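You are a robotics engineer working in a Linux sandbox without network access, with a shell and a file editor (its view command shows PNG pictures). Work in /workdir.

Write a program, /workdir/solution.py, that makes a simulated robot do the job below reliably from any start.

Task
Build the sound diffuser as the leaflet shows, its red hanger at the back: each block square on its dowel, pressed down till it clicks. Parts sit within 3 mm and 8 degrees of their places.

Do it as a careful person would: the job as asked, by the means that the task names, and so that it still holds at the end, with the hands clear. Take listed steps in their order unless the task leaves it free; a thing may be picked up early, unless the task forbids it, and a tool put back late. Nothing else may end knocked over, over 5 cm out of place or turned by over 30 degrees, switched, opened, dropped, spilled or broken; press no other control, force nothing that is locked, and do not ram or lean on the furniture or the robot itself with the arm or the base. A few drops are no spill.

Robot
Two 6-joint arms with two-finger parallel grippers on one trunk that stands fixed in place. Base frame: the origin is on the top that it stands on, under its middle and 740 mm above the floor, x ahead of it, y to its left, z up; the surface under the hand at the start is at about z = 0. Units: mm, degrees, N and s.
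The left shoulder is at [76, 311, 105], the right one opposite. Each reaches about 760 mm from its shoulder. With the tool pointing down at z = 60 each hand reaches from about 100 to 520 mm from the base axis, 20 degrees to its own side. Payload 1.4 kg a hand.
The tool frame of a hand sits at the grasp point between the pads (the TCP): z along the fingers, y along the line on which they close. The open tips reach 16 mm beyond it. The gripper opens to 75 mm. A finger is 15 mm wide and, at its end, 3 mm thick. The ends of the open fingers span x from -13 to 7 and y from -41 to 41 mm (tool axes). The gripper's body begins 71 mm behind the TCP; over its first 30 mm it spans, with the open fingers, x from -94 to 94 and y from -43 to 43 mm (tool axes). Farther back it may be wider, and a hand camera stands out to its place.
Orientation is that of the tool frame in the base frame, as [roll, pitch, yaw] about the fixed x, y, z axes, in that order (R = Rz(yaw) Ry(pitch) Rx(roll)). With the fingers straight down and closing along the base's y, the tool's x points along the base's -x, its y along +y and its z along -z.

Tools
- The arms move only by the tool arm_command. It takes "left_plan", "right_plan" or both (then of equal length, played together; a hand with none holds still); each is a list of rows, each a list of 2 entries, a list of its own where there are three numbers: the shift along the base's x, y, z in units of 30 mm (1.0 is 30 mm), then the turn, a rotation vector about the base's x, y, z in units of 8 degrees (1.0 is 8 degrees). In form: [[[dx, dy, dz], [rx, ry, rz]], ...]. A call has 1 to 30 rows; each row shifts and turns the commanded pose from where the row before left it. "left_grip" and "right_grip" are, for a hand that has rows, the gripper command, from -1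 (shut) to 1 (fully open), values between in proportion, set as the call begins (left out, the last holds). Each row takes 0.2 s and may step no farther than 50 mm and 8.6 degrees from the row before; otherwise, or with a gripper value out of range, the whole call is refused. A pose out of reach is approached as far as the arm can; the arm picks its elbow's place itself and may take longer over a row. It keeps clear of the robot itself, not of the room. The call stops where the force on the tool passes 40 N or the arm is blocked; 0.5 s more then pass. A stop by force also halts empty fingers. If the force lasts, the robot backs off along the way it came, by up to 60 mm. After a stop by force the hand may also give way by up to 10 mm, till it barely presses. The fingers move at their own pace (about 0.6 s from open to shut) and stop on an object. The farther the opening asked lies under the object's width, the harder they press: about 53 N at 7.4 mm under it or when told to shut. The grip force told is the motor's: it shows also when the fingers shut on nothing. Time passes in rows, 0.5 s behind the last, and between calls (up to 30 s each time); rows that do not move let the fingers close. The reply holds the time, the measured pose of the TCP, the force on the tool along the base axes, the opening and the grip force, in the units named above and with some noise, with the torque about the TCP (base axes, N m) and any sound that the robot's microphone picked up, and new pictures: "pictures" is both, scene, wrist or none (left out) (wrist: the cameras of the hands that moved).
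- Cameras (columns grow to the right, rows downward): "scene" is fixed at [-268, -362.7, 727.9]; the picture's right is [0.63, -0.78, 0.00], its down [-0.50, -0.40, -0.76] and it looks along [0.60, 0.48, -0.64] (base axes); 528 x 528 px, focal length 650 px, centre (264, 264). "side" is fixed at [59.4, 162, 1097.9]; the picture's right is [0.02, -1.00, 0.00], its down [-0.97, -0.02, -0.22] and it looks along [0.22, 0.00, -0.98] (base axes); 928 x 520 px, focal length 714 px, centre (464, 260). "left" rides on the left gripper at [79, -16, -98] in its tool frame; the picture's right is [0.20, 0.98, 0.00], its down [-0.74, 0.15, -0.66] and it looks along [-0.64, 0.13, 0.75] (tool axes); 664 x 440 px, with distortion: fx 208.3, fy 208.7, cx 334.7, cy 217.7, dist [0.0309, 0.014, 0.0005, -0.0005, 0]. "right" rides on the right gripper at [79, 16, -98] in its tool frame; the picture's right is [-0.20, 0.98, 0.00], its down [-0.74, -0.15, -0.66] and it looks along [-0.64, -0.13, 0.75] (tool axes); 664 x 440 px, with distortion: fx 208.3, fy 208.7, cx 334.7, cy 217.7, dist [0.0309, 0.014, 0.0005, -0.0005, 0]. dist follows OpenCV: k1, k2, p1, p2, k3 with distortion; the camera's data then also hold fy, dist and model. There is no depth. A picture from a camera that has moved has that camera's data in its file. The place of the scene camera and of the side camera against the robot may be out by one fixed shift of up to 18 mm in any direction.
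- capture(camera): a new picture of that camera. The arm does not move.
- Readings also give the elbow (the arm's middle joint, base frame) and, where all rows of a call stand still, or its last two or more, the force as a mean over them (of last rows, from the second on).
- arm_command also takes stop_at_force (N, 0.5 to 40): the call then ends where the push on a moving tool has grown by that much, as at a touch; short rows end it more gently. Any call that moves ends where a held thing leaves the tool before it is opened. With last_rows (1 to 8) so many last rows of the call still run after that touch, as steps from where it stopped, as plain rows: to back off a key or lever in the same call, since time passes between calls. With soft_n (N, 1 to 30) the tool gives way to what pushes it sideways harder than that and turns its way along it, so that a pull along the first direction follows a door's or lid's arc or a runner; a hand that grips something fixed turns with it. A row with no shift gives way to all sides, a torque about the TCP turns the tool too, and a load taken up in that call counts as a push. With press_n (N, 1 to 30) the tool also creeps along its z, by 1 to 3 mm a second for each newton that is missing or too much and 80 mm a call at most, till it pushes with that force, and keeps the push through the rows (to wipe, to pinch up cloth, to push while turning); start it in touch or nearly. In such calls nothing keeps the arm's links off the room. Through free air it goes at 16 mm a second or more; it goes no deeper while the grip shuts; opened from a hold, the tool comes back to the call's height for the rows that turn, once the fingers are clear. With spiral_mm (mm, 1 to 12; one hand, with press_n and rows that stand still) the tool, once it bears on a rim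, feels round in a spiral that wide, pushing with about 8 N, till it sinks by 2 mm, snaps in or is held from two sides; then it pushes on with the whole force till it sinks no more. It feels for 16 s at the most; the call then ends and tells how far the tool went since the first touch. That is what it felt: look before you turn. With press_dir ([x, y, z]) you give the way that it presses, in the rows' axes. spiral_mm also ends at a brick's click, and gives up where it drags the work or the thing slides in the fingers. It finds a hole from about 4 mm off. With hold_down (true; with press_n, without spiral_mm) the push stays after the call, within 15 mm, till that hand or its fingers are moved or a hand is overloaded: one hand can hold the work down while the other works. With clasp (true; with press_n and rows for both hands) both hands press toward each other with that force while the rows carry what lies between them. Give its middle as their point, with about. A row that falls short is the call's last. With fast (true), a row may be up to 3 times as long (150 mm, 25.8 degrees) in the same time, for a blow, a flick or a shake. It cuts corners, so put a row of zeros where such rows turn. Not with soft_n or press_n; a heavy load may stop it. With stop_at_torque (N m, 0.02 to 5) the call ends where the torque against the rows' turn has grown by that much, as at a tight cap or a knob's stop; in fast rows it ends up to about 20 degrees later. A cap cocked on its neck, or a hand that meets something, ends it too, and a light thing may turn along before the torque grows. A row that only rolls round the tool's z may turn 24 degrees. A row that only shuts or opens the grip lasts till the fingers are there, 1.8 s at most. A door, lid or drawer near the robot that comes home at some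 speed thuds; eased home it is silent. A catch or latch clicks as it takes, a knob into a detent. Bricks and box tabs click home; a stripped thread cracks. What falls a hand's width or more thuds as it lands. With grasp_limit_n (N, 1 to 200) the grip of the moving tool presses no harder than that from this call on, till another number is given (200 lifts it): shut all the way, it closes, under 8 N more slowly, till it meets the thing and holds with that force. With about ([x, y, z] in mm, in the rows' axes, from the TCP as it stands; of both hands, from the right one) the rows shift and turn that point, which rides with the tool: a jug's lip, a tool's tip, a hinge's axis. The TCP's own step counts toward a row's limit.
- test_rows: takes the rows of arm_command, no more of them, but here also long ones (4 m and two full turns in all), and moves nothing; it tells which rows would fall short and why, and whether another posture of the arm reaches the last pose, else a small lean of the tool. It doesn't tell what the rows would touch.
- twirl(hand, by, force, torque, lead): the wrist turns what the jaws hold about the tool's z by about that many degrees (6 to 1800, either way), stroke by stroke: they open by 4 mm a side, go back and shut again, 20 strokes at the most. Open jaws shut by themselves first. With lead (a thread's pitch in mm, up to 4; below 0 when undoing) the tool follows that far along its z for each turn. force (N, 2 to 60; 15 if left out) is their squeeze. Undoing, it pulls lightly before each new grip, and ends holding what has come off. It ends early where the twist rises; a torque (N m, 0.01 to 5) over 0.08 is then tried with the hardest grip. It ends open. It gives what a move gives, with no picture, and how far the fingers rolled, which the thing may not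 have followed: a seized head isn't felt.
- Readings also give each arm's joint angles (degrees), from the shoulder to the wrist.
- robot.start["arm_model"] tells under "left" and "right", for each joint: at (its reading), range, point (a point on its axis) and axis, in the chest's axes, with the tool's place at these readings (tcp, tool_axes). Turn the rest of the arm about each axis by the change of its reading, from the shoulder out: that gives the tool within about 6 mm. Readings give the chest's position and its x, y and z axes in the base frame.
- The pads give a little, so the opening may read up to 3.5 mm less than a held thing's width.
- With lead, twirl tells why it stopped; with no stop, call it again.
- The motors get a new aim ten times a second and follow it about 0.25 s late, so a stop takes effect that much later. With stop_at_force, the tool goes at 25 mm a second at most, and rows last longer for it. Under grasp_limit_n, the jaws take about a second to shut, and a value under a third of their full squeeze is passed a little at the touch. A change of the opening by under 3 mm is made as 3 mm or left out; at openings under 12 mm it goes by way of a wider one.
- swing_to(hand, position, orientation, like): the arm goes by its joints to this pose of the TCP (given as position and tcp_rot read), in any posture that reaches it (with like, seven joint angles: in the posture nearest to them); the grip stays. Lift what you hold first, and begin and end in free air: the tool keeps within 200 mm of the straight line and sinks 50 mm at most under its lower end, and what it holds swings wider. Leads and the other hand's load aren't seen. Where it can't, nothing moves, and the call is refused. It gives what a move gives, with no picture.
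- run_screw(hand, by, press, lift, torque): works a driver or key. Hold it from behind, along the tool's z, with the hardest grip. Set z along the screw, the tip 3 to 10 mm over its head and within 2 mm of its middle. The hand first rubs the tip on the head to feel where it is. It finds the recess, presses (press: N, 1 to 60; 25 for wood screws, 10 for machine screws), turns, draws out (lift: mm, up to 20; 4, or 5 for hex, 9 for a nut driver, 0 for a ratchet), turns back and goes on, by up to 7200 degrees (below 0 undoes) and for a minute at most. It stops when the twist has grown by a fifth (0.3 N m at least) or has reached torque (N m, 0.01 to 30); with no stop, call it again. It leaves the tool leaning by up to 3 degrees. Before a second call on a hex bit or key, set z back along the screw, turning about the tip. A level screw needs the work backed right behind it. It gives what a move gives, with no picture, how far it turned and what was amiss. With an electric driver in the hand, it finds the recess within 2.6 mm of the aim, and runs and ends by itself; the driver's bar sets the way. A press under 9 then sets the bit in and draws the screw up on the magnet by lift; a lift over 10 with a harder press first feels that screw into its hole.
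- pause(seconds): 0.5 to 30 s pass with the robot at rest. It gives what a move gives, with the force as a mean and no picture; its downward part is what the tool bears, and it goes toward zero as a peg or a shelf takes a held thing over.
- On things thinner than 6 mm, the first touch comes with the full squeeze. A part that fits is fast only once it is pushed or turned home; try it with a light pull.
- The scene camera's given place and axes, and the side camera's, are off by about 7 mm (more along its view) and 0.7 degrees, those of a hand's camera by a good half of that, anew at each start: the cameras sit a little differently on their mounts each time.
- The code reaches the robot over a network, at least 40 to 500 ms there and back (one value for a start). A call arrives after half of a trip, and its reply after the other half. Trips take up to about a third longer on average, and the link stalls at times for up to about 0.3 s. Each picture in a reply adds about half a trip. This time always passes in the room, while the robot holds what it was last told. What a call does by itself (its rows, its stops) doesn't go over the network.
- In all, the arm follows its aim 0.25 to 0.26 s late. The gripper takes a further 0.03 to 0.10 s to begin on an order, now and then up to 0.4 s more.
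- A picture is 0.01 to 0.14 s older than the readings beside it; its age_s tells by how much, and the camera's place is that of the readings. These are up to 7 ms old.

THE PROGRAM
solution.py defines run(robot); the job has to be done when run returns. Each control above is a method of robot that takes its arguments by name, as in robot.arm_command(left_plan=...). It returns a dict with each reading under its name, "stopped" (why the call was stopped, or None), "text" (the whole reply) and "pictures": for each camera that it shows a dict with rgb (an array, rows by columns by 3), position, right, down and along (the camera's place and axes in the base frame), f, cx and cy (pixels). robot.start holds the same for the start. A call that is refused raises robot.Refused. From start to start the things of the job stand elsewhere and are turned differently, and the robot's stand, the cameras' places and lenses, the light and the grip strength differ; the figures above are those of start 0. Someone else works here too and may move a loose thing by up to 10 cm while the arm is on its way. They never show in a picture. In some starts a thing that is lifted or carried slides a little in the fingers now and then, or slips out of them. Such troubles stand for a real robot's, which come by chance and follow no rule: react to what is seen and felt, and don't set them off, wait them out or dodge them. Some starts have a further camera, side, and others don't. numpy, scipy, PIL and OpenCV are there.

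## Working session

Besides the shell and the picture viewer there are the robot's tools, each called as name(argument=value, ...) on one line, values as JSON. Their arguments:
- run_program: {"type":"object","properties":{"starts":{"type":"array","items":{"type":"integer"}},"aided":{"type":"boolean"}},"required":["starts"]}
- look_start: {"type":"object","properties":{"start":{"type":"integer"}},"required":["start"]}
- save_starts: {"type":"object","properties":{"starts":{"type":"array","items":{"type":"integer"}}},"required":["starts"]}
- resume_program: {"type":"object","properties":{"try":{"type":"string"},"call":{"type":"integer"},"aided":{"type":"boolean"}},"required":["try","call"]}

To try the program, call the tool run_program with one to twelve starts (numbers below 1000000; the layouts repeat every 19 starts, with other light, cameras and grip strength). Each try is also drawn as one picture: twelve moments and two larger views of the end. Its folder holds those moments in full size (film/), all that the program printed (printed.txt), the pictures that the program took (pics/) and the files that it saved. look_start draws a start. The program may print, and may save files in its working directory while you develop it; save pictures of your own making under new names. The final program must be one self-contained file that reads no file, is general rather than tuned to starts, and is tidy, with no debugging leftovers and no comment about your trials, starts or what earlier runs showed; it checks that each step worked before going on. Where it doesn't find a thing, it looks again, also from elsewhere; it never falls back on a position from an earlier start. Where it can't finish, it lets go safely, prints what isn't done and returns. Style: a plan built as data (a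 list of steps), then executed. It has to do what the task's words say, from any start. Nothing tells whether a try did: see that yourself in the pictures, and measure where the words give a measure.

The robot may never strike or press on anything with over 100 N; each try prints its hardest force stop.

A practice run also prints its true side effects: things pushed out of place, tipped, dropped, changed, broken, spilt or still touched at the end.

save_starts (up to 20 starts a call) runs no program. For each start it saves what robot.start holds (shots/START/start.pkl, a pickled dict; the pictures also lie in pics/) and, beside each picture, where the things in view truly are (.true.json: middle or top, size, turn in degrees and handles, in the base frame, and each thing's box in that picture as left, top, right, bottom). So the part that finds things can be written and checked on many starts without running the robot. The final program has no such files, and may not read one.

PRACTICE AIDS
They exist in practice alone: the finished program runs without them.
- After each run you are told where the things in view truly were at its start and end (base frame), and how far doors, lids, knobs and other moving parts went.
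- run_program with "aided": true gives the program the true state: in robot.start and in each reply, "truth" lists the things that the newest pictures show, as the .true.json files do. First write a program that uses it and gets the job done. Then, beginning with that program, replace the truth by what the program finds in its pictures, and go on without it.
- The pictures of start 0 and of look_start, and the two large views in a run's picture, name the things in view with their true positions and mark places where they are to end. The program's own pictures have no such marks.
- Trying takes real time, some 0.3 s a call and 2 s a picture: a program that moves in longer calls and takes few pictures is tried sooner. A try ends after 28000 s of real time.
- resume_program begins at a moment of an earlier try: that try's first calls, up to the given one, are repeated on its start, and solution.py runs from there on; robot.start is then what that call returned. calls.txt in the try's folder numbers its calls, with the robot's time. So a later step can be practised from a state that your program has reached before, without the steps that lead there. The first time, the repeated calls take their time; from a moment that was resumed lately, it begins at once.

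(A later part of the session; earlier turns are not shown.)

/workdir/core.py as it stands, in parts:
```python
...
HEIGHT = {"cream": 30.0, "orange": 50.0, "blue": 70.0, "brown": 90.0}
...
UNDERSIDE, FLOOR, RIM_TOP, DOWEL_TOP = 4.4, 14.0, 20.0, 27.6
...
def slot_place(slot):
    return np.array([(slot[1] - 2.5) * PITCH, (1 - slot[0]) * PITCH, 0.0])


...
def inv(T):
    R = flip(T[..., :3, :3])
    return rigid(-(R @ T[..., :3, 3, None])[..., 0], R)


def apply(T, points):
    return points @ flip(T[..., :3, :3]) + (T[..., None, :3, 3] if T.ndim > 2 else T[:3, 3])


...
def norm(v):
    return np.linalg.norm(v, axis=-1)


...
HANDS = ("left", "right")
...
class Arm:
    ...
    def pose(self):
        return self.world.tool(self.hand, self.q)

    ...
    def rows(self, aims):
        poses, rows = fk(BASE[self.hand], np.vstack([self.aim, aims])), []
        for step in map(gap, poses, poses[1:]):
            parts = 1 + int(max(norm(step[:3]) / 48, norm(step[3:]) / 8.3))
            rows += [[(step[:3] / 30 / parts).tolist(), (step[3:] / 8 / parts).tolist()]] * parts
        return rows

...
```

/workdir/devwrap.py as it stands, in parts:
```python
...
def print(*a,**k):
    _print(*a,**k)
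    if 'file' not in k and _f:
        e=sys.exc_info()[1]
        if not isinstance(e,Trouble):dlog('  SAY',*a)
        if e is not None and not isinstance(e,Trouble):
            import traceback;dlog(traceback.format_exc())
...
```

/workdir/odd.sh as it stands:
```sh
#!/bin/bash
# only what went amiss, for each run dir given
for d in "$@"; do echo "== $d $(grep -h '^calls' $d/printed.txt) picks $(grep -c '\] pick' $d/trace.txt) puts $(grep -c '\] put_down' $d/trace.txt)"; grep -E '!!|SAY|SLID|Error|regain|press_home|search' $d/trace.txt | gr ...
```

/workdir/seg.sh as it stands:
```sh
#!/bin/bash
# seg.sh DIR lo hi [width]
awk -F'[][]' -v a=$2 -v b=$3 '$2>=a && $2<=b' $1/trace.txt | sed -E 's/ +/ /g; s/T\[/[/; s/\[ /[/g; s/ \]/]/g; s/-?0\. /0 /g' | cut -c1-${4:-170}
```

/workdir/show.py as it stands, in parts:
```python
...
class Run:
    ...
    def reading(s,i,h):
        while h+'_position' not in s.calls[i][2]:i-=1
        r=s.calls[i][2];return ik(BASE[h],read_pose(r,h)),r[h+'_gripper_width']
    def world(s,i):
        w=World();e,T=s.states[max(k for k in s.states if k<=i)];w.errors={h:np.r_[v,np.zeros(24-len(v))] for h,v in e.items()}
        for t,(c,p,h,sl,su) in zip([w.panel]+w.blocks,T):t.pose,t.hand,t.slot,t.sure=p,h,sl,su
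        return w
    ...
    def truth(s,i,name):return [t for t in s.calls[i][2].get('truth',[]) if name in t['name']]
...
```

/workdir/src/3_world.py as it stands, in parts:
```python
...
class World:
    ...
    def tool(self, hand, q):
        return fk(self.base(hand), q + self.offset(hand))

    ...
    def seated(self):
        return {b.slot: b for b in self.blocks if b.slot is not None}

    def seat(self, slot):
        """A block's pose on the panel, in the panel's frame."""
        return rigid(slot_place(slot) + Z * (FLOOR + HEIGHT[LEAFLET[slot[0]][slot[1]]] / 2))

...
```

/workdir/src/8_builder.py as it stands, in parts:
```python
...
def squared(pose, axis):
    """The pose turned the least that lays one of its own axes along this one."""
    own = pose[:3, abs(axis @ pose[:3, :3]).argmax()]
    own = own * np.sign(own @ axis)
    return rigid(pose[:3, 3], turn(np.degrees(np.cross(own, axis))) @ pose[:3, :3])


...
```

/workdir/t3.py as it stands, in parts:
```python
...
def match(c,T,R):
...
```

run_program(starts=[9,10,11,12,13,14,15,16], aided=true)

```text
start 9: the program ran to its end; ended at 1524 s after 873 calls; force stops 0; side effects: none; picture: runs/017_start9/film.png
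truly, at the start (base frame, mm): diffuser panel middle [311.0, 82.0, 14.0], turned -76.0 degrees; brown diffuser block middle [436.0, 511.0, 20.0], turned -176.0 degrees; brown diffuser block middle [439.0, -131.0, 51.0], turned -84.0 degrees; brown diffuser block middle [439.0, 365.0, 51.0], turned -86.0 degrees; brown diffuser block middle [439.0, -205.0, 51.0], turned -94.0 degrees; brown diffuser block middle [439.0, 291.0, 51.0], turned -93.0 degrees; blue diffuser block middle [439.0, -279.0, 41.0], turned -85.0 degrees; blue diffuser block middle [351.0, 426.0, 26.0], turned -22.0 degrees; blue diffuser block middle [365.0, -131.0, 41.0], turned -86.0 degrees; blue diffuser block middle [365.0, 365.0, 41.0], turned -86.0 degrees; orange diffuser block middle [365.0, -205.0, 31.0], turned -90.0 degrees; orange diffuser block middle [365.0, 291.0, 31.0], turned -93.0 degrees; orange diffuser block middle [443.0, -368.0, 20.0], turned 62.0 degrees; orange diffuser block middle [334.0, 530.0, 20.0], turned -114.0 degrees; cream diffuser block middle [291.0, -131.0, 21.0], turned -91.0 degrees; cream diffuser block middle [291.0, 365.0, 21.0], turned -90.0 degrees
truly, at the end (base frame, mm): diffuser panel middle [338.0, 66.0, 14.0], turned -88.0 degrees; brown diffuser block middle [279.0, 170.0, 59.0], turned 91.0 degrees; brown diffuser block middle [284.0, 2.0, 59.0], turned -88.0 degrees; brown diffuser block middle [322.0, 129.0, 59.0], turned -89.0 degrees; brown diffuser block middle [327.0, -39.0, 59.0], turned -177.0 degrees; brown diffuser block middle [365.0, 88.0, 59.0], turned -88.0 degrees; blue diffuser block middle [368.0, 4.0, 49.0], turned -88.0 degrees; blue diffuser block middle [281.0, 86.0, 49.0], turned 91.0 degrees; blue diffuser block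 middle [324.0, 45.0, 49.0], turned -88.0 degrees; blue diffuser block middle [363.0, 172.0, 49.0], turned -88.0 degrees; orange diffuser block middle [285.0, -40.0, 39.0], turned 2.0 degrees; orange diffuser block middle [321.0, 171.0, 39.0], turned -88.0 degrees; orange diffuser block middle [366.0, 46.0, 39.0], turned -88.0 degrees; orange diffuser block middle [283.0, 44.0, 39.0], turned 1.0 degrees; cream diffuser block middle [323.0, 87.0, 29.0], turned 2.0 degrees; cream diffuser block middle [280.0, 128.0, 29.0], turned -88.0 degrees
Trying again: a block has slipped out of the left hand.
The diffuser is built.
calls 873 cpu 95 seated 18 home 18 heading -89.0

start 10: the program ran to its end; ended at 1738 s after 980 calls; force stops 0; side effects: none; picture: runs/017_start10/film.png
truly, at the start (base frame, mm): diffuser panel middle [278.0, 71.0, 14.0], turned -1.0 degrees; brown diffuser block middle [384.0, 529.0, 20.0], turned -80.0 degrees; brown diffuser block middle [435.0, -81.0, 51.0], turned -81.0 degrees; brown diffuser block middle [439.0, 389.0, 26.0], turned -100.0 degrees; brown diffuser block middle [439.0, -155.0, 51.0], turned -91.0 degrees; brown diffuser block middle [439.0, 291.0, 51.0], turned -93.0 degrees; blue diffuser block middle [443.0, -229.0, 41.0], turned -82.0 degrees; blue diffuser block middle [308.0, 522.0, 20.0], turned -70.0 degrees; blue diffuser block middle [361.0, -85.0, 41.0], turned -82.0 degrees; blue diffuser block middle [350.0, 356.0, 26.0], turned -87.0 degrees; orange diffuser block middle [365.0, -159.0, 31.0], turned -87.0 degrees; orange diffuser block middle [365.0, 291.0, 31.0], turned -93.0 degrees; orange diffuser block middle [361.0, -354.0, 20.0], turned 21.0 degrees; orange diffuser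 block middle [291.0, 439.0, 31.0], turned -93.0 degrees; cream diffuser block middle [287.0, -89.0, 21.0], turned -88.0 degrees; cream diffuser block middle [291.0, 365.0, 21.0], turned -90.0 degrees
truly, at the end (base frame, mm): diffuser panel middle [309.0, 107.0, 14.0], turned -90.0 degrees; brown diffuser block middle [253.0, 212.0, 59.0], turned 179.0 degrees; brown diffuser block middle [295.0, 2.0, 59.0], turned 0.0 degrees; brown diffuser block middle [295.0, 170.0, 59.0], turned 89.0 degrees; brown diffuser block middle [253.0, 44.0, 59.0], turned -90.0 degrees; brown diffuser block middle [337.0, 128.0, 59.0], turned -90.0 degrees; blue diffuser block middle [337.0, 44.0, 49.0], turned -90.0 degrees; blue diffuser block middle [253.0, 128.0, 49.0], turned 89.0 degrees; blue diffuser block middle [295.0, 86.0, 49.0], turned -90.0 degrees; blue diffuser block middle [337.0, 212.0, 49.0], turned -90.0 degrees; orange diffuser block middle [253.0, 2.0, 39.0], turned 0.0 degrees; orange diffuser block middle [337.0, 86.0, 39.0], turned 180.0 degrees; orange diffuser block middle [253.0, 86.0, 39.0], turned -90.0 degrees; orange diffuser block middle [295.0, 212.0, 39.0], turned -180.0 degrees; cream diffuser block middle [295.0, 128.0, 29.0], turned -90.0 degrees; cream diffuser block middle [253.0, 170.0, 29.0], turned -90.0 degrees
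Trying again: something isn't where it was.
Trying again: a block has slipped out of the left hand.
Trying again: a block has slipped out of the left hand.
The diffuser is built.
calls 980 cpu 127 seated 18 home 18 heading -90.2

start 11: the program ran to its end; ended at 1641 s after 798 calls; force stops 0; side effects: none; picture: runs/017_start11/film.png
truly, at the start (base frame, mm): diffuser panel middle [323.0, 260.0, 14.0], turned 11.0 degrees; brown diffuser block middle [425.0, 676.0, 20.0], turned 165.0 degrees; brown diffuser block middle [453.0, 28.0, 51.0], turned -88.0 degrees; brown diffuser block middle [439.0, 515.0, 51.0], turned -86.0 degrees; brown diffuser block middle [448.0, -46.0, 51.0], turned -97.0 degrees; brown diffuser block middle [439.0, 441.0, 51.0], turned -93.0 degrees; blue diffuser block middle [443.0, -120.0, 41.0], turned -88.0 degrees; blue diffuser block middle [374.0, 602.0, 26.0], turned -170.0 degrees; blue diffuser block middle [379.0, 33.0, 41.0], turned -89.0 degrees; blue diffuser block middle [365.0, 515.0, 41.0], turned -86.0 degrees; orange diffuser block middle [357.0, -96.0, 26.0], turned -179.0 degrees; orange diffuser block middle [365.0, 441.0, 31.0], turned -93.0 degrees; orange diffuser block middle [414.0, -219.0, 20.0], turned 143.0 degrees; orange diffuser block middle [250.0, 675.0, 20.0], turned -78.0 degrees; cream diffuser block middle [305.0, 37.0, 21.0], turned -94.0 degrees; cream diffuser block middle [301.0, 529.0, 21.0], turned -17.0 degrees
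truly, at the end (base frame, mm): diffuser panel middle [349.0, 240.0, 14.0], turned -90.0 degrees; brown diffuser block middle [293.0, 345.0, 59.0], turned 180.0 degrees; brown diffuser block middle [335.0, 135.0, 59.0], turned 0.0 degrees; brown diffuser block middle [335.0, 303.0, 59.0], turned -91.0 degrees; brown diffuser block middle [293.0, 177.0, 59.0], turned -90.0 degrees; brown diffuser block middle [377.0, 261.0, 59.0], turned -90.0 degrees; blue diffuser block middle [335.0, 219.0, 49.0], turned 0.0 degrees; blue diffuser block middle [377.0, 345.0, 49.0], turned 89.0 degrees; blue diffuser block middle [293.0, 261.0, 49.0], turned 180.0 degrees; blue diffuser block middle [377.0, 177.0, 49.0], turned 180.0 degrees; orange diffuser block middle [377.0, 219.0, 39.0], turned 180.0 degrees; orange diffuser block middle [293.0, 219.0, 39.0], turned -90.0 degrees; orange diffuser block middle [293.0, 135.0, 39.0], turned 0.0 degrees; orange diffuser block middle [335.0, 345.0, 39.0], turned 0.0 degrees; cream diffuser block middle [377.0, 303.0, 29.0], turned -90.0 degrees; cream diffuser block middle [335.0, 261.0, 29.0], turned -1.0 degrees
Trying again: a block has slipped out of the left hand.
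Trying again: a block has slipped out of the left hand.
The diffuser is built.
calls 798 cpu 99 seated 18 home 18 heading -90.7

start 12: the program ran to its end; ended at 1886 s after 1013 calls; force stops 0; side effects: none; picture: runs/017_start12/film.png
truly, at the start (base frame, mm): diffuser panel middle [331.0, 176.0, 14.0], turned 37.0 degrees; brown diffuser block middle [429.0, 615.0, 20.0], turned -3.0 degrees; brown diffuser block middle [439.0, -31.0, 51.0], turned -84.0 degrees; brown diffuser block middle [439.0, 465.0, 51.0], turned -86.0 degrees; brown diffuser block middle [442.0, -112.0, 26.0], turned -79.0 degrees; brown diffuser block middle [439.0, 391.0, 51.0], turned -93.0 degrees; blue diffuser block middle [431.0, -262.0, 20.0], turned 93.0 degrees; blue diffuser block middle [386.0, 534.0, 26.0], turned -22.0 degrees; blue diffuser block middle [365.0, -31.0, 41.0], turned -86.0 degrees; blue diffuser block middle [365.0, 465.0, 41.0], turned -86.0 degrees; orange diffuser block middle [365.0, -105.0, 31.0], turned -90.0 degrees; orange diffuser block middle [365.0, 391.0, 31.0], turned -93.0 degrees; orange diffuser block middle [365.0, -179.0, 31.0], turned -93.0 degrees; orange diffuser block middle [291.0, 539.0, 31.0], turned -93.0 degrees; cream diffuser block middle [291.0, -31.0, 21.0], turned -91.0 degrees; cream diffuser block middle [302.0, 454.0, 21.0], turned -69.0 degrees
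truly, at the end (base frame, mm): diffuser panel middle [302.0, 205.0, 14.0], turned -92.0 degrees; brown diffuser block middle [285.0, 100.0, 59.0], turned -92.0 degrees; brown diffuser block middle [244.0, 144.0, 59.0], turned -1.0 degrees; brown diffuser block middle [330.0, 225.0, 59.0], turned -92.0 degrees; brown diffuser block middle [290.0, 268.0, 59.0], turned 88.0 degrees; brown diffuser block middle [249.0, 311.0, 59.0], turned -1.0 degrees; blue diffuser block middle [287.0, 184.0, 49.0], turned -1.0 degrees; blue diffuser block middle [328.0, 141.0, 49.0], turned -92.0 degrees; blue diffuser block middle [247.0, 227.0, 49.0], turned 178.0 degrees; blue diffuser block middle [333.0, 309.0, 49.0], turned -91.0 degrees; orange diffuser block middle [243.0, 102.0, 39.0], turned -91.0 degrees; orange diffuser block middle [291.0, 310.0, 39.0], turned -92.0 degrees; orange diffuser block middle [245.0, 185.0, 39.0], turned 178.0 degrees; orange diffuser block middle [329.0, 183.0, 39.0], turned 178.0 degrees; cream diffuser block middle [248.0, 269.0, 29.0], turned 179.0 degrees; cream diffuser block middle [286.0, 142.0, 29.0], turned -92.0 degrees
Trying again: a block has slipped out of the right hand.
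Trying again: the orange block doesn't rest as it seemed to.
Trying again: a block has slipped out of the left hand.
The diffuser is built.
calls 1013 cpu 127 seated 18 home 18 heading -91.4

start 13: the program ran to its end; ended at 1284 s after 735 calls; force stops 0; side effects: none; picture: runs/017_start13/film.png
truly, at the start (base frame, mm): diffuser panel middle [316.0, 260.0, 14.0], turned -19.0 degrees; brown diffuser block middle [439.0, 589.0, 51.0], turned -88.0 degrees; brown diffuser block middle [426.0, 35.0, 51.0], turned -86.0 degrees; brown diffuser block middle [439.0, 515.0, 51.0], turned -86.0 degrees; brown diffuser block middle [425.0, -39.0, 51.0], turned -95.0 degrees; brown diffuser block middle [439.0, 441.0, 51.0], turned -93.0 degrees; blue diffuser block middle [449.0, -219.0, 20.0], turned -166.0 degrees; blue diffuser block middle [360.0, 676.0, 20.0], turned -163.0 degrees; blue diffuser block middle [352.0, 37.0, 41.0], turned -87.0 degrees; blue diffuser block middle [365.0, 515.0, 41.0], turned -86.0 degrees; orange diffuser block middle [351.0, -37.0, 31.0], turned -92.0 degrees; orange diffuser block middle [365.0, 441.0, 31.0], turned -93.0 degrees; orange diffuser block middle [339.0, -120.0, 26.0], turned -82.0 degrees; orange diffuser block middle [313.0, 582.0, 26.0], turned 135.0 degrees; cream diffuser block middle [278.0, 39.0, 21.0], turned -92.0 degrees; cream diffuser block middle [291.0, 515.0, 21.0], turned -90.0 degrees
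truly, at the end (base frame, mm): diffuser panel middle [349.0, 231.0, 14.0], turned -89.0 degrees; brown diffuser block middle [291.0, 335.0, 59.0], turned -88.0 degrees; brown diffuser block middle [294.0, 167.0, 59.0], turned -89.0 degrees; brown diffuser block middle [334.0, 294.0, 59.0], turned -179.0 degrees; brown diffuser block middle [337.0, 126.0, 59.0], turned 1.0 degrees; brown diffuser block middle [377.0, 252.0, 59.0], turned -179.0 degrees; blue diffuser block middle [293.0, 251.0, 49.0], turned -89.0 degrees; blue diffuser block middle [375.0, 336.0, 49.0], turned 91.0 degrees; blue diffuser block middle [378.0, 168.0, 49.0], turned -179.0 degrees; blue diffuser block middle [336.0, 210.0, 49.0], turned -89.0 degrees; orange diffuser block middle [295.0, 125.0, 39.0], turned -89.0 degrees; orange diffuser block middle [333.0, 336.0, 39.0], turned -89.0 degrees; orange diffuser block middle [294.0, 209.0, 39.0], turned 2.0 degrees; orange diffuser block middle [378.0, 210.0, 39.0], turned -179.0 degrees; cream diffuser block middle [335.0, 252.0, 29.0], turned -179.0 degrees; cream diffuser block middle [336.0, 168.0, 29.0], turned -89.0 degrees
The diffuser is built.
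calls 735 cpu 73 seated 18 home 18 heading -89.5

start 14: the program ran to its end; ended at 2214 s after 1142 calls; force stops 0; side effects: none; picture: runs/017_start14/film.png
truly, at the start (base frame, mm): diffuser panel middle [304.0, 106.0, 14.0], turned 173.0 degrees; brown diffuser block middle [396.0, 572.0, 22.0], turned 172.0 degrees; brown diffuser block middle [382.0, -66.0, 51.0], turned -81.0 degrees; brown diffuser block middle [378.0, 439.0, 26.0], turned -88.0 degrees; brown diffuser block middle [387.0, -140.0, 51.0], turned -90.0 degrees; brown diffuser block middle [380.0, 341.0, 54.0], turned -93.0 degrees; blue diffuser block middle [391.0, -214.0, 41.0], turned -81.0 degrees; blue diffuser block middle [296.0, 576.0, 20.0], turned 175.0 degrees; blue diffuser block middle [308.0, -71.0, 41.0], turned -82.0 degrees; blue diffuser block middle [301.0, 420.0, 26.0], turned 1.0 degrees; orange diffuser block middle [313.0, -144.0, 31.0], turned -87.0 degrees; orange diffuser block middle [315.0, 341.0, 31.0], turned -93.0 degrees; orange diffuser block middle [274.0, -305.0, 20.0], turned -172.0 degrees; orange diffuser block middle [197.0, 580.0, 20.0], turned -158.0 degrees; cream diffuser block middle [234.0, -75.0, 21.0], turned -87.0 degrees; cream diffuser block middle [241.0, 415.0, 21.0], turned -90.0 degrees
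truly, at the end (base frame, mm): diffuser panel middle [348.0, 127.0, 14.0], turned -90.0 degrees; brown diffuser block middle [292.0, 232.0, 59.0], turned -90.0 degrees; brown diffuser block middle [333.0, 22.0, 59.0], turned 0.0 degrees; brown diffuser block middle [334.0, 190.0, 59.0], turned -90.0 degrees; brown diffuser block middle [291.0, 64.0, 59.0], turned -91.0 degrees; brown diffuser block middle [376.0, 148.0, 59.0], turned -90.0 degrees; blue diffuser block middle [375.0, 64.0, 49.0], turned -90.0 degrees; blue diffuser block middle [376.0, 232.0, 49.0], turned -90.0 degrees; blue diffuser block middle [334.0, 106.0, 49.0], turned 180.0 degrees; blue diffuser block middle [292.0, 148.0, 49.0], turned 0.0 degrees; orange diffuser block middle [292.0, 106.0, 39.0], turned 0.0 degrees; orange diffuser block middle [376.0, 106.0, 39.0], turned -90.0 degrees; orange diffuser block middle [291.0, 22.0, 39.0], turned -90.0 degrees; orange diffuser block middle [334.0, 232.0, 39.0], turned -180.0 degrees; cream diffuser block middle [376.0, 190.0, 29.0], turned -90.0 degrees; cream diffuser block middle [292.0, 190.0, 29.0], turned -90.0 degrees
The diffuser is built.
calls 1142 cpu 128 seated 18 home 18 heading -90.3

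start 15: the program ran to its end; ended at 1489 s after 878 calls; force stops 0; side effects: none; picture: runs/017_start15/film.png
truly, at the start (base frame, mm): diffuser panel middle [273.0, 82.0, 14.0], turned -24.0 degrees; brown diffuser block middle [439.0, 439.0, 51.0], turned -88.0 degrees; brown diffuser block middle [441.0, -119.0, 51.0], turned -82.0 degrees; brown diffuser block middle [439.0, 365.0, 51.0], turned -86.0 degrees; brown diffuser block middle [429.0, -201.0, 26.0], turned 41.0 degrees; brown diffuser block middle [439.0, 291.0, 51.0], turned -93.0 degrees; blue diffuser block middle [447.0, -267.0, 41.0], turned -82.0 degrees; blue diffuser block middle [363.0, 527.0, 20.0], turned -15.0 degrees; blue diffuser block middle [367.0, -122.0, 41.0], turned -83.0 degrees; blue diffuser block middle [365.0, 365.0, 41.0], turned -86.0 degrees; orange diffuser block middle [369.0, -182.0, 26.0], turned 82.0 degrees; orange diffuser block middle [365.0, 291.0, 31.0], turned -93.0 degrees; orange diffuser block middle [393.0, -364.0, 20.0], turned -91.0 degrees; orange diffuser block middle [251.0, 520.0, 20.0], turned -87.0 degrees; cream diffuser block middle [304.0, -118.0, 21.0], turned 113.0 degrees; cream diffuser block middle [291.0, 365.0, 21.0], turned -90.0 degrees
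truly, at the end (base frame, mm): diffuser panel middle [351.0, 82.0, 14.0], turned -88.0 degrees; brown diffuser block middle [291.0, 186.0, 59.0], turned -88.0 degrees; brown diffuser block middle [340.0, -23.0, 59.0], turned -177.0 degrees; brown diffuser block middle [378.0, 104.0, 59.0], turned -88.0 degrees; brown diffuser block middle [297.0, 18.0, 59.0], turned 2.0 degrees; brown diffuser block middle [335.0, 145.0, 59.0], turned -89.0 degrees; blue diffuser block middle [381.0, 20.0, 49.0], turned 2.0 degrees; blue diffuser block middle [375.0, 188.0, 49.0], turned -178.0 degrees; blue diffuser block middle [337.0, 61.0, 49.0], turned -88.0 degrees; blue diffuser block middle [294.0, 102.0, 49.0], turned -178.0 degrees; orange diffuser block middle [379.0, 62.0, 39.0], turned 2.0 degrees; orange diffuser block middle [295.0, 60.0, 39.0], turned -88.0 degrees; orange diffuser block middle [298.0, -24.0, 39.0], turned 3.0 degrees; orange diffuser block middle [333.0, 187.0, 39.0], turned -179.0 degrees; cream diffuser block middle [336.0, 103.0, 29.0], turned -178.0 degrees; cream diffuser block middle [293.0, 144.0, 29.0], turned -88.0 degrees
Trying again: something isn't where it was.
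Trying again: the fingers met something on their way down.
The diffuser is built.
calls 878 cpu 110 seated 18 home 18 heading -88.6

start 16: the program ran to its end; ended at 1505 s after 799 calls; force stops 1, the hardest at 41 N; side effects: none; picture: runs/017_start16/film.png
truly, at the start (base frame, mm): diffuser panel middle [300.0, 187.0, 14.0], turned -4.0 degrees; brown diffuser block middle [349.0, 586.0, 26.0], turned -17.0 degrees; brown diffuser block middle [389.0, 19.0, 51.0], turned -84.0 degrees; brown diffuser block middle [389.0, 515.0, 51.0], turned -86.0 degrees; brown diffuser block middle [389.0, -55.0, 51.0], turned -94.0 degrees; brown diffuser block middle [389.0, 441.0, 51.0], turned -93.0 degrees; blue diffuser block middle [254.0, -205.0, 20.0], turned 175.0 degrees; blue diffuser block middle [350.0, 672.0, 20.0], turned 160.0 degrees; blue diffuser block middle [315.0, 19.0, 41.0], turned -86.0 degrees; blue diffuser block middle [322.0, 526.0, 26.0], turned 99.0 degrees; orange diffuser block middle [315.0, -55.0, 31.0], turned -90.0 degrees; orange diffuser block middle [315.0, 441.0, 31.0], turned -93.0 degrees; orange diffuser block middle [315.0, -129.0, 31.0], turned -93.0 degrees; orange diffuser block middle [241.0, 589.0, 31.0], turned -93.0 degrees; cream diffuser block middle [241.0, 19.0, 21.0], turned -91.0 degrees; cream diffuser block middle [241.0, 515.0, 21.0], turned -90.0 degrees
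truly, at the end (base frame, mm): diffuser panel middle [337.0, 216.0, 14.0], turned -90.0 degrees; brown diffuser block middle [365.0, 237.0, 59.0], turned 179.0 degrees; brown diffuser block middle [322.0, 111.0, 59.0], turned -1.0 degrees; brown diffuser block middle [282.0, 322.0, 59.0], turned -90.0 degrees; brown diffuser block middle [280.0, 154.0, 59.0], turned -1.0 degrees; brown diffuser block middle [323.0, 279.0, 59.0], turned 180.0 degrees; blue diffuser block middle [281.0, 238.0, 49.0], turned -90.0 degrees; blue diffuser block middle [366.0, 321.0, 49.0], turned 179.0 degrees; blue diffuser block middle [364.0, 153.0, 49.0], turned 180.0 degrees; blue diffuser block middle [323.0, 195.0, 49.0], turned 180.0 degrees; orange diffuser block middle [281.0, 196.0, 39.0], turned -91.0 degrees; orange diffuser block middle [365.0, 195.0, 39.0], turned -90.0 degrees; orange diffuser block middle [280.0, 112.0, 39.0], turned 0.0 degrees; orange diffuser block middle [324.0, 321.0, 39.0], turned 179.0 degrees; cream diffuser block middle [281.0, 280.0, 29.0], turned -91.0 degrees; cream diffuser block middle [322.0, 153.0, 29.0], turned 179.0 degrees
The blue block at (1, 3) took the full push without a click.
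The diffuser is built.
calls 799 cpu 88 seated 18 home 18 heading -89.9
```

```bash
cd /workdir; sort -k3 -n tmp/mem.log | head -2; N=14 ./odd.sh runs/017_start{9,10,11,12,13,14,15,16} | grep -v "SAY The diff\|\] regain\|\] search"
```

```text
00:43 2181 1803
00:59 2163 1821
== runs/017_start9 calls 873 cpu 95 seated 18 home 18 heading -89.0 picks 25 puts 7
[274] !! lower -> False
[435] !! lower -> False
[806] !! TROUBLE a block has slipped out of the left hand
== runs/017_start10 calls 980 cpu 127 seated 18 home 18 heading -90.2 picks 30 puts 9
[76] !! TROUBLE something isn't where it was
[325] !! TROUBLE a block has slipped out of the left hand
[343] !! TROUBLE a block has slipped out of the left hand
[437] !! lower -> False
[495] !! lower -> False
[604] !! TROUBLE a block has slipped out of the left hand
== runs/017_start11 calls 798 cpu 99 seated 18 home 18 heading -90.7 picks 27 puts 7
[324] !! TROUBLE a block has slipped out of the left hand
[589] SLID [16.7 0. 6.5 -0. 7.3 0. ]
[590] !! insert -> False
[670] !! TROUBLE a block has slipped out of the left hand
== runs/017_start12 calls 1013 cpu 127 seated 18 home 18 heading -91.4 picks 29 puts 9
[226] !! TROUBLE a block has slipped out of the right hand
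[272] !! TROUBLE the orange block doesn't rest as it seemed to
[453] SLID [0.9 0. 3.8 -0. -4. 0. ]
[454] !! insert -> False
[744] !! lower -> False
[747] !! insert -> False
[890] !! TROUBLE a block has slipped out of the left hand
== runs/017_start13 calls 735 cpu 73 seated 18 home 18 heading -89.5 picks 22 puts 4
== runs/017_start14 calls 1142 cpu 128 seated 18 home 18 heading -90.3 picks 29 puts 11
[326] !! lower -> False
[472] !! lower -> False
[493] !! lower -> False
[506] !! lower -> False
[509] !! insert -> False
[539] !! lower -> False
[566] !! lower -> False
[585] !! lower -> False
[588] !! insert -> False
[620] !! lower -> False
[647] !! lower -> False
[663] !! lower -> False
[666] !! insert -> False
[714] !! lower -> False
== runs/017_start15 calls 878 cpu 110 seated 18 home 18 heading -88.6 picks 27 puts 9
[67] !! lower -> False
[613] !! TROUBLE something isn't where it was
[634] !! TROUBLE the fingers met something on their way down
== runs/017_start16 calls 799 cpu 88 seated 18 home 18 heading -89.9 picks 25 puts 7
[61] SLID [-3.4 0. -0.9 0. -1. -0. ]
[62] !! insert -> False
[483] press_home blue#4
[502] SAY The blue block at (1, 3) took the full push without a click.
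```

View /workdir/runs/017_start16/film.png

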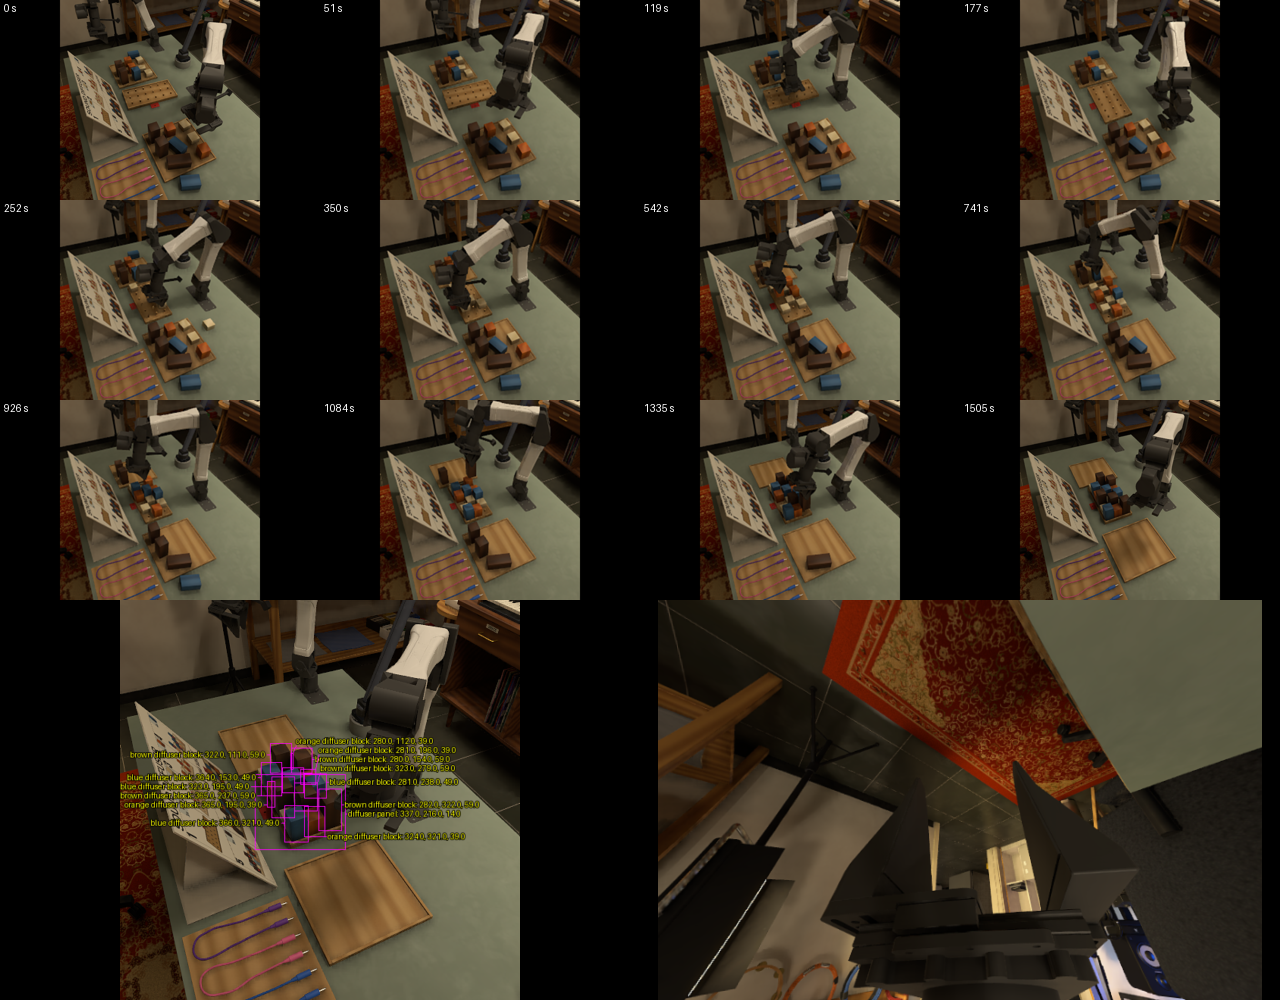

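```bash
cd /workdir && ./seg.sh runs/017_start16 462 503 150; echo; ./seg.sh runs/017_start14 452 510 130 | grep -v "cmd thread.*F \[[-0-9. ]* -\?[01]\.[0-9]*\]"
```

```text
[462] cmd thread foot[-1.6 1.3 43.8] lean[0.5 1.5] yaw0.2 F [0.5 0 1.1] w 39.2 
[463] cmd sink foot[-1.1 0.9 34.8] lean[0 -0.2] yaw0.1 F [1.2 0.1 0.4] w 39.2 
[464] cmd thread foot[-0.1 2.7 34.9] lean[-0.1 -0.5] yaw0.1 F [0 0.8 1.] w 39.2 
[465] cmd thread foot[1. 2.5 34.7] lean[-0.1 -0.6] yaw0.1 F [0.3 0.7 -0.1] w 39.2 
[466] cmd thread foot[0.4 0.2 24.8] lean[0.7 1.3] yaw0.1 F [0.1 0.6 0.] w 39.2 
[467] cmd sink foot[-0.1 0.9 18.4] lean[-0.1 -0.] yaw0.2 F [0.4 -1.2 0.5] w 39.2 
[468] cmd thread foot[0.3 2.2 18.3] lean[-0.1 -0.3] yaw0.2 F [0.9 -1.1 0.4] w 39.2 
[469] cmd thread foot[-0.7 0.3 8.9] lean[0.5 1.3] yaw0.1 F [0.2 -0.7 0.2] w 39.2 
[470] cmd sink foot[0.6 0.3 0.7] lean[-0.2 -0.3] yaw0.0 F [1. -0.7 1.9] w 39.2 
[472] cmd press foot[0.4 -1.7 -0.7] lean[-0.1 0.1] yaw-0.1 F [0.7 -1.1 11.8] w 39.2 
[474] cmd press foot[0.4 -2.8 -2.4] lean[-0.1 0.4] yaw-0.0 F [0.1 1. 18.] w 39.2 
[476] cmd press foot[-1.5 -6.7 -7.2] lean[0.3 1.5] yaw0.2 F [0 0.7 22.2] w 39.2 
[478] cmd press foot[-1. -7.7 -7.9] lean[0.2 1.7] yaw0.0 F [-0.2 -0.9 30.3] w 39.2 
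[480] cmd press foot[-1.2 -8.3 -8.4] lean[0.1 1.9] yaw0.1 F [-0.2 0.3 34.5] w 39.2 
[481] cmd relax foot[-0.6 0.5 -1.] lean[-0.2 -0.2] yaw0.3 F [1. 0.3 0.6] w 39.2 
[482] cmd grip foot[-0.6 -0.2 -1.1] lean[-0.1 -0.1] yaw0.3 F [-0.3 0.6 0.1] w 64.4 
[483] press_home blue#4
[485] look left wood:340/0.87[-0.1 0.2 0 0 0 -0.] 
[491] cmd press F [1.3 1.1 15.9] w 0.0 
[493] cmd press F [-0.9 0.6 19.1] w 0.0 
[495] cmd press F [-0.6 -0.2 23.9] w 0.0 
[497] cmd press F [-0.3 0.1 31.] w 0.0 
[499] cmd press F [0.4 0.3 36.5] w 0.0 
[501] cmd press F [-0.7 0 3.1] w 0.0 stopped in row 4 (left hand): the force on the tool passed its limit at 41 N (the readings are from after the sto
[502] SAY The blue block at (1, 3) took the full push without a click.

[452] cmd settle foot[0.1 -0.6 79.] lean[0.1 0.] yaw0.1 F [1. -1. 0.6] w 39.3 
[453] look left wood:223/0.89[0.1 0.2 0 0 0 0.] blue:33/0.79[-0.1 0 0.1 0 0 0.] 
[453] lower left blue#9(hand)[7.3 -0.2 23.5]s6.0 (1 3)
[454] cmd sink foot[-0.8 0.5 74.] lean[0.1 0.1] yaw0.1 F [0.7 -1.5 0.1] w 39.3 
[457] cmd sink foot[-1.5 0.6 55.] lean[0.2 0.1] yaw-0.2 F [1.4 -1.4 -0.6] w 39.3 
[463] cmd sink foot[0.6 1.1 34.8] lean[-0.1 -0.] yaw-0.2 F [2.4 -0.5 0.8] w 39.3 
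[465] cmd sink foot[0.4 0.5 18.6] lean[-0.1 -0.] yaw-0.1 F [1.2 -0.1 -0.2] w 39.3 
[471] cmd thread foot[-0.3 1.5 12.] lean[0.3 0.6] yaw0.3 F [-1. 0.5 4.4] w 39.3 
[472] cmd sink foot[1.2 0.3 11.7] lean[-0.5 -0.5] yaw-0.2 F [-0.7 -1. 4.3] w 39.3 
[472] !! lower -> False
[473] cmd relax foot[1. 0.5 11.8] lean[-0.5 -0.5] yaw-0.2 F [-0.3 0.9 0.4] w 39.3 
[474] cmd lift foot[1.4 3.7 85.5] lean[-0.7 -1.] yaw-0.1 F [1.1 -1.2 -1.9] w 39.3 
[475] cmd settle foot[-1.2 -0.9 81.] lean[0.3 0.2] yaw-0.2 F [0 -0.6 -0.3] w 39.3 
[476] cmd settle foot[0.9 0 81.1] lean[0 -0.] yaw-0.1 F [1.3 0.3 1.3] w 39.3 
[477] look left wood:215/0.89[0.1 -0.2 0 0 0 -0.] blue:33/0.79[0.1 0 -0.1 0 0.1 -0.] 
[477] lower left blue#9(hand)[7.4 -0.2 23.3]s6.0 (1 3)
[478] cmd sink foot[0 2.1 74.2] lean[-0.1 -0.2] yaw-0.1 F [-0.7 0.1 0.6] w 39.3 
[482] cmd sink foot[-1.6 2.4 53.7] lean[-0.1 -0.1] yaw0.1 F [0.3 -1.2 -0.2] w 39.3 
[485] cmd sink foot[0.1 1.3 34.] lean[0 0.1] yaw0.0 F [1.4 -1.8 0.1] w 39.3 
[487] cmd sink foot[0.1 1. 18.] lean[-0.2 0.1] yaw0.1 F [1.5 -1.3 0.] w 39.3 
[492] cmd thread foot[0.8 1.4 12.4] lean[0.1 0.3] yaw0.1 F [-1.9 0.9 4.6] w 39.3 
[493] cmd sink foot[0.1 1.8 12.] lean[-0.2 -0.] yaw0.1 F [-3.3 0.6 13.1] w 39.3 
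[493] !! lower -> False
[494] cmd relax foot[0.1 1.9 12.7] lean[-0.2 -0.1] yaw0.1 F [-0.5 0.9 -0.3] w 39.3 
[495] cmd lift foot[1.3 4.8 83.3] lean[-0.4 -0.7] yaw0.2 F [-1.1 0 -1.6] w 39.3 
[496] cmd settle foot[0.7 1.1 80.6] lean[-0.1 -0.1] yaw0.1 F [1.2 -1.1 0.2] w 39.3 
[497] look left wood:221/0.86[0 0 0 0 0 0.] blue:33/0.79[0 0 -0.2 0 0.2 -0.] 
[497] lower left blue#9(hand)[7.4 -0.2 23.2]s6.0 (1 3)
[498] cmd sink foot[0.2 -0.2 72.7] lean[-0.2 0.] yaw0.0 F [1.3 -0.6 -0.1] w 39.3 
[503] cmd sink foot[-0.6 -1.5 53.6] lean[-0.3 0.] yaw0.2 F [1.3 -0.7 0.] w 39.3 
[505] cmd thread foot[-2.2 -0.9 49.6] lean[0.3 0.5] yaw0.4 F [-2. 0.7 3.6] w 39.3 
[506] cmd sink foot[-1.1 -1.7 50.8] lean[-0.7 -0.8] yaw-0.2 F [0.1 -0.7 3.3] w 39.3 
[506] !! lower -> False
[507] cmd relax foot[-1.1 -1.6 51.1] lean[-0.7 -0.9] yaw-0.2 F [1. -0.3 0.5] w 39.3 
[508] cmd lift foot[-0.8 -1.4 81.4] lean[-0.8 -0.8] yaw-0.2 F [0.3 -0.3 -1.2] w 39.3 
[509] cmd lift foot[0 -0.7 101.] lean[-0.9 -0.9] yaw-0.2 F [-1.2 0.4 -1.2] w 39.3 
[509] !! insert -> False
[509] put_down blue#9(hand)[7.4 -0.2 23.2]s6.0 [184. 148. 35.]t-180y180
```

```bash
cd /workdir && export OMP_NUM_THREADS=1 && python3 - <<'E'
from show import *
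R=Run('runs/017_start16')
for i in range(472,482):print(i,R.calls[i][0],R.calls[i][2].get('heard'),R.calls[i][2]['text'][:200] if R.calls[i][0]=='test_rows' else '')
E
cat > t55.py <<'E'
# true minus believed foot offset (panel axes and tool axes) just before the dowel, from truth
from show import *
import re
for f in sys.argv[1:]:
    R=Run(f);L=open(f+'/trace.txt').read().split('\n');rows=[]
    for n,l in enumerate(L):
        m=re.match(r'\[(\d+)\] lower (\w+) (\w+)#(\d+).*\((\d) (\d)\)',l)
        if not m:continue
        i,hand,col,k,slot=int(m[1]),m[2],m[3],int(m[4]),(int(m[5]),int(m[6]))
        w=R.world(i);b=w.blocks[k];end=next((x for x in L[n+1:] if 'cmd' not in x),'');miss='lower -> False' in end
        E=[]
        for j in range(i+1,i+25):
            if R.calls[j][0]!='arm_command':break
            P=w.tool(hand,R.reading(j,hand)[0]);B=P@b.pose;rel=apply(inv(w.panel.pose)@B,-Z*HEIGHT[col]/2)-slot_place(slot)-Z*FLOOR
            if rel[2]<15:break
            T=[t for t in R.truth(j,col) if norm(B[:3,3]-t['centre'])<20]
            if T:E.append(np.r_[T[0]['centre']-(B[:3,3]-w.panel.pose[:3,3]),0])
        if not E:continue
        # true panel origin from all seated blocks' truth at that time
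        j=i;S=[]
        for sl,sb in w.seated().items():
            p=(w.panel.pose@w.seat(sl))[:3,3];T=[t for t in R.truth(j,sb.colour) if norm(p-t['centre'])<18]
            if T:S.append((T[0]['centre']-(p-w.panel.pose[:3,3]),np.exp(-norm(slot_place(sl)-slot_place(slot))/60)))
        if len(S)<2:continue
        O=np.average([s for s,_ in S],0,[x for _,x in S]);e=np.mean(E,0)[:3]-O
        A=squared(P,Z)[:3,:2];rows.append((hand,col,slot,miss,np.r_[e@A,e[2]],i))
    for h in HANDS:
        a=np.array([r[4] for r in rows if r[0]==h])
        if len(a):print(f[9:],h,len(a),'mean',a.mean(0),'sd',a.std(0),'misses',' '.join(f'{r[5]}:{r[1][:2]}{r[4][:2]}' for r in rows if r[0]==h and r[3]))
E
(python3 t55.py runs/017_start{9,10,11,12} > tmp/o1 2>&1 &  sleep 2; python3 t55.py runs/017_start{13,14,15,16} >tmp/o2 2>&1; wait); cat tmp/o1 tmp/o2 | cut -c1-350
```

```text
472 arm_command None 
473 test_rows None every row is in reach
474 arm_command None 
475 test_rows None every row is in reach
476 arm_command None 
477 test_rows None every row is in reach
478 arm_command None 
479 test_rows None every row is in reach
480 arm_command None 
481 arm_command None 
start9 left 7 mean [ 1.5 -0.5  0.3] sd [0.5 0.4 0.4] misses 
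start9 right 9 mean [ 0.9 -0.4  0. ] sd [0.6 0.8 0.6] misses 264:or[ 1.3 -0.9] 421:bl[ 0.7 -0.4]
start10 left 9 mean [ 0.9 -0.5  0.3] sd [0.6 0.7 0.6] misses 479:bl[0.1 1. ]
start10 right 7 mean [ 0.7  0.4 -0.2] sd [0.3 0.2 0.3] misses 422:bl[0.6 0.2] 725:br[1.  0.7]
start11 left 10 mean [ 0.9 -0.2 -0. ] sd [0.6 0.6 0.3] misses 
start11 right 3 mean [ 1.1 -1.7  0.1] sd [1.1 1.  0.5] misses 
start12 left 13 mean [ 0.9 -0.2 -0.5] sd [0.5 0.7 1.6] misses 743:br[0.3 0.7]
start12 right 4 mean [0.5 0.9 1.9] sd [0.4 0.3 0.5] misses 
start13 left 13 mean [ 1.5 -0.2  0.3] sd [0.7 0.5 0.6] misses 
start14 left 20 mean [ 0.7  0.  -0.2] sd [0.5 0.6 0.5] misses 319:or[1.3 1.1] 453:bl[-0.2  0.2] 477:bl[ 0.1 -0.6] 497:bl[ 0.3 -0.1] 528:bl[-0.1  0.8] 543:bl[0.9 0.2] 571:bl[ 0.9 -0.3] 608:bl[0.4 0.8] 624:bl[0.4 0.3] 651:bl[-0.1 -1. ] 686:bl[0.7 0.2] 718:bl[ 1.5 -0.8]
start14 right 5 mean [ 1.4 -0.3  0.1] sd [1.  0.9 0.2] misses 
start15 left 9 mean [ 1.4 -0.3  0.3] sd [0.6 0.6 0.4] misses 
start15 right 4 mean [ 0.1  0.1 -0. ] sd [0.5 0.4 0.2] misses 
start16 left 12 mean [ 0.7 -0.3  0.2] sd [0.6 0.8 0.5] misses 
start16 right 1 mean [ 0.2  0.4 -0.2] sd [0. 0. 0.] misses 
```

```bash
cd /workdir && ./seg.sh runs/017_start14 380 745 110 | grep -E "pick|put_down|insert|lower|press" | awk '{printf "%s | ", $0} NR%2==0{print ""}' | sed 's/(hand)//g' | cut -c1-230; echo; for r in "526 540" "560 567" "578 586" "612 621" "640 648" "658 664" "708 715" "728 740"; do ./seg.sh runs/017_start14 $r 90 | grep -E "thread|sink" | awk -F'foot' '{split($2,a,"]"); split(a[1],b," "); if (b[3]<22) printf "%s] ", a[1]}'; echo; done
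```

```text
[381] lower left orange#17[0 0.1 12.8]s6.0 (1 0) | [391] cmd press foot[0.4 -0.5 -1.3] lean[-0.3 -0.2] yaw0.2 F [0.8 -0.6 12.4] w 39.1 snap  | 
[394] pick blue#4|[389.8 -216.3 41.]s6.0 right [390.1 -219.4 65.5]t24y98 | [403] insert blue#4[6.9 0 22.3]s6.0 (0 4) | 
[408] lower right blue#4[7.3 0 21.6]s6.0 (0 4) | [434] cmd press foot[1. 0.1 -1.8] lean[-0.1 -0.1] yaw-0.1 F [2. 0.7 12.2] w 39.3  | 
[436] cmd press foot[1.9 -1.1 -4.2] lean[-0.3 -0.1] yaw-0.0 F [1.8 2.4 18.3] w 39.3 snap  | [439] pick blue#9|[306.2 -72. 41.6]s6.0 left [302.1 -72.4 65.8]t30y8 | 
[449] insert blue#9[7.5 0 22.9]s6.0 (1 3) | [453] lower left blue#9[7.3 -0.2 23.5]s6.0 (1 3) | 
[472] !! lower -> False | [477] lower left blue#9[7.4 -0.2 23.3]s6.0 (1 3) | 
[493] !! lower -> False | [497] lower left blue#9[7.4 -0.2 23.2]s6.0 (1 3) | 
[506] !! lower -> False | [509] !! insert -> False | 
[509] put_down blue#9[7.4 -0.2 23.2]s6.0 [184. 148. 35.]t-180y180 | [513] cmd put_down F [-5.5 1.7 16.3] w 39.3  | 
[516] pick blue#9|[182.9 149.5 35.]s6.0 left [178.8 149.5 59.2]t30y-0 | [523] insert blue#9[8.5 0 22.9]s6.0 (1 3) | 
[528] lower left blue#9[8.2 0.1 22.]s6.0 (1 3) | [539] !! lower -> False | 
[543] lower left blue#9[8.2 0.1 21.8]s6.0 (1 3) | [566] !! lower -> False | 
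[571] lower left blue#9[8.4 0.1 21.7]s6.0 (1 3) | [585] !! lower -> False | 
[588] !! insert -> False | [588] put_down blue#9[8.4 0.1 21.7]s6.0 [184. 148. 35.]t-180y180 | 
[592] cmd put_down F [-3.9 3.1 16.4] w 39.3  | [595] pick blue#9|[183.2 150.3 35.]s6.0 left [179.1 150.4 59.2]t30y-0 | 
[604] insert blue#9[9.5 0 22.8]s6.0 (1 3) | [608] lower left blue#9[8.8 0.2 21.7]s6.0 (1 3) | 
[620] !! lower -> False | [624] lower left blue#9[8.8 0.1 21.6]s6.0 (1 3) | 
[647] !! lower -> False | [651] lower left blue#9[8.9 0.1 21.5]s6.0 (1 3) | 
[663] !! lower -> False | [666] !! insert -> False | 
[666] put_down blue#9[8.9 0.1 21.5]s6.0 [184. 136. 35.]t-180y180 | [671] cmd put_down F [-2.6 6.2 18.8] w 39.3  | 
[674] pick blue#9|[180.9 139.1 35.]s6.0 left [176.8 139.1 59.2]t30y0 | [682] insert blue#9[7.3 0 23.4]s6.0 (1 3) | 
[686] lower left blue#9[7.1 0.1 22.4]s6.0 (1 3) | [714] !! lower -> False | 
[718] lower left blue#9[7.2 0.1 22.2]s6.0 (1 3) | [745] !! lower -> False | 

[0.4 1.5 17.2] [-0.1 0.9 12.2] [0.2 1. 12.4] 
[0 2.9 17.4] [0 3. 17.5] [0 3. 17.4] [0.2 3. 17.3] [0.2 3. 17.3] [-0.2 2.3 12.] [0.1 2.5 12.1] 

[-0.2 1. 18.9] [-0.2 1.6 19.] [-0.3 1.5 18.9] [-0.1 1.8 17.7] [-0.9 1.1 11.9] [-0.2 0.9 12.2] 
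[0.8 0.3 16.6] [0.4 1.1 15.3] [2.1 0.4 15.8] [2.1 0.4 15.7] [2.1 0.4 15.7] [2. 0.4 15.7] [0.7 0.9 11.7] [0.9 1.1 11.9] 

[0.1 2.3 17.9] [1.6 1.5 18.] [-0.3 2.2 17.8] [1.5 1.2 17.9] [0 2. 17.8] [-0.9 1.1 10.8] [0.4 0.7 11.3] 
[0.3 3.1 16.4] [-1. 3.9 16.4] [-1.1 3.9 16.3] [-1.1 3.9 16.3] [-1. 4. 16.3] 
```

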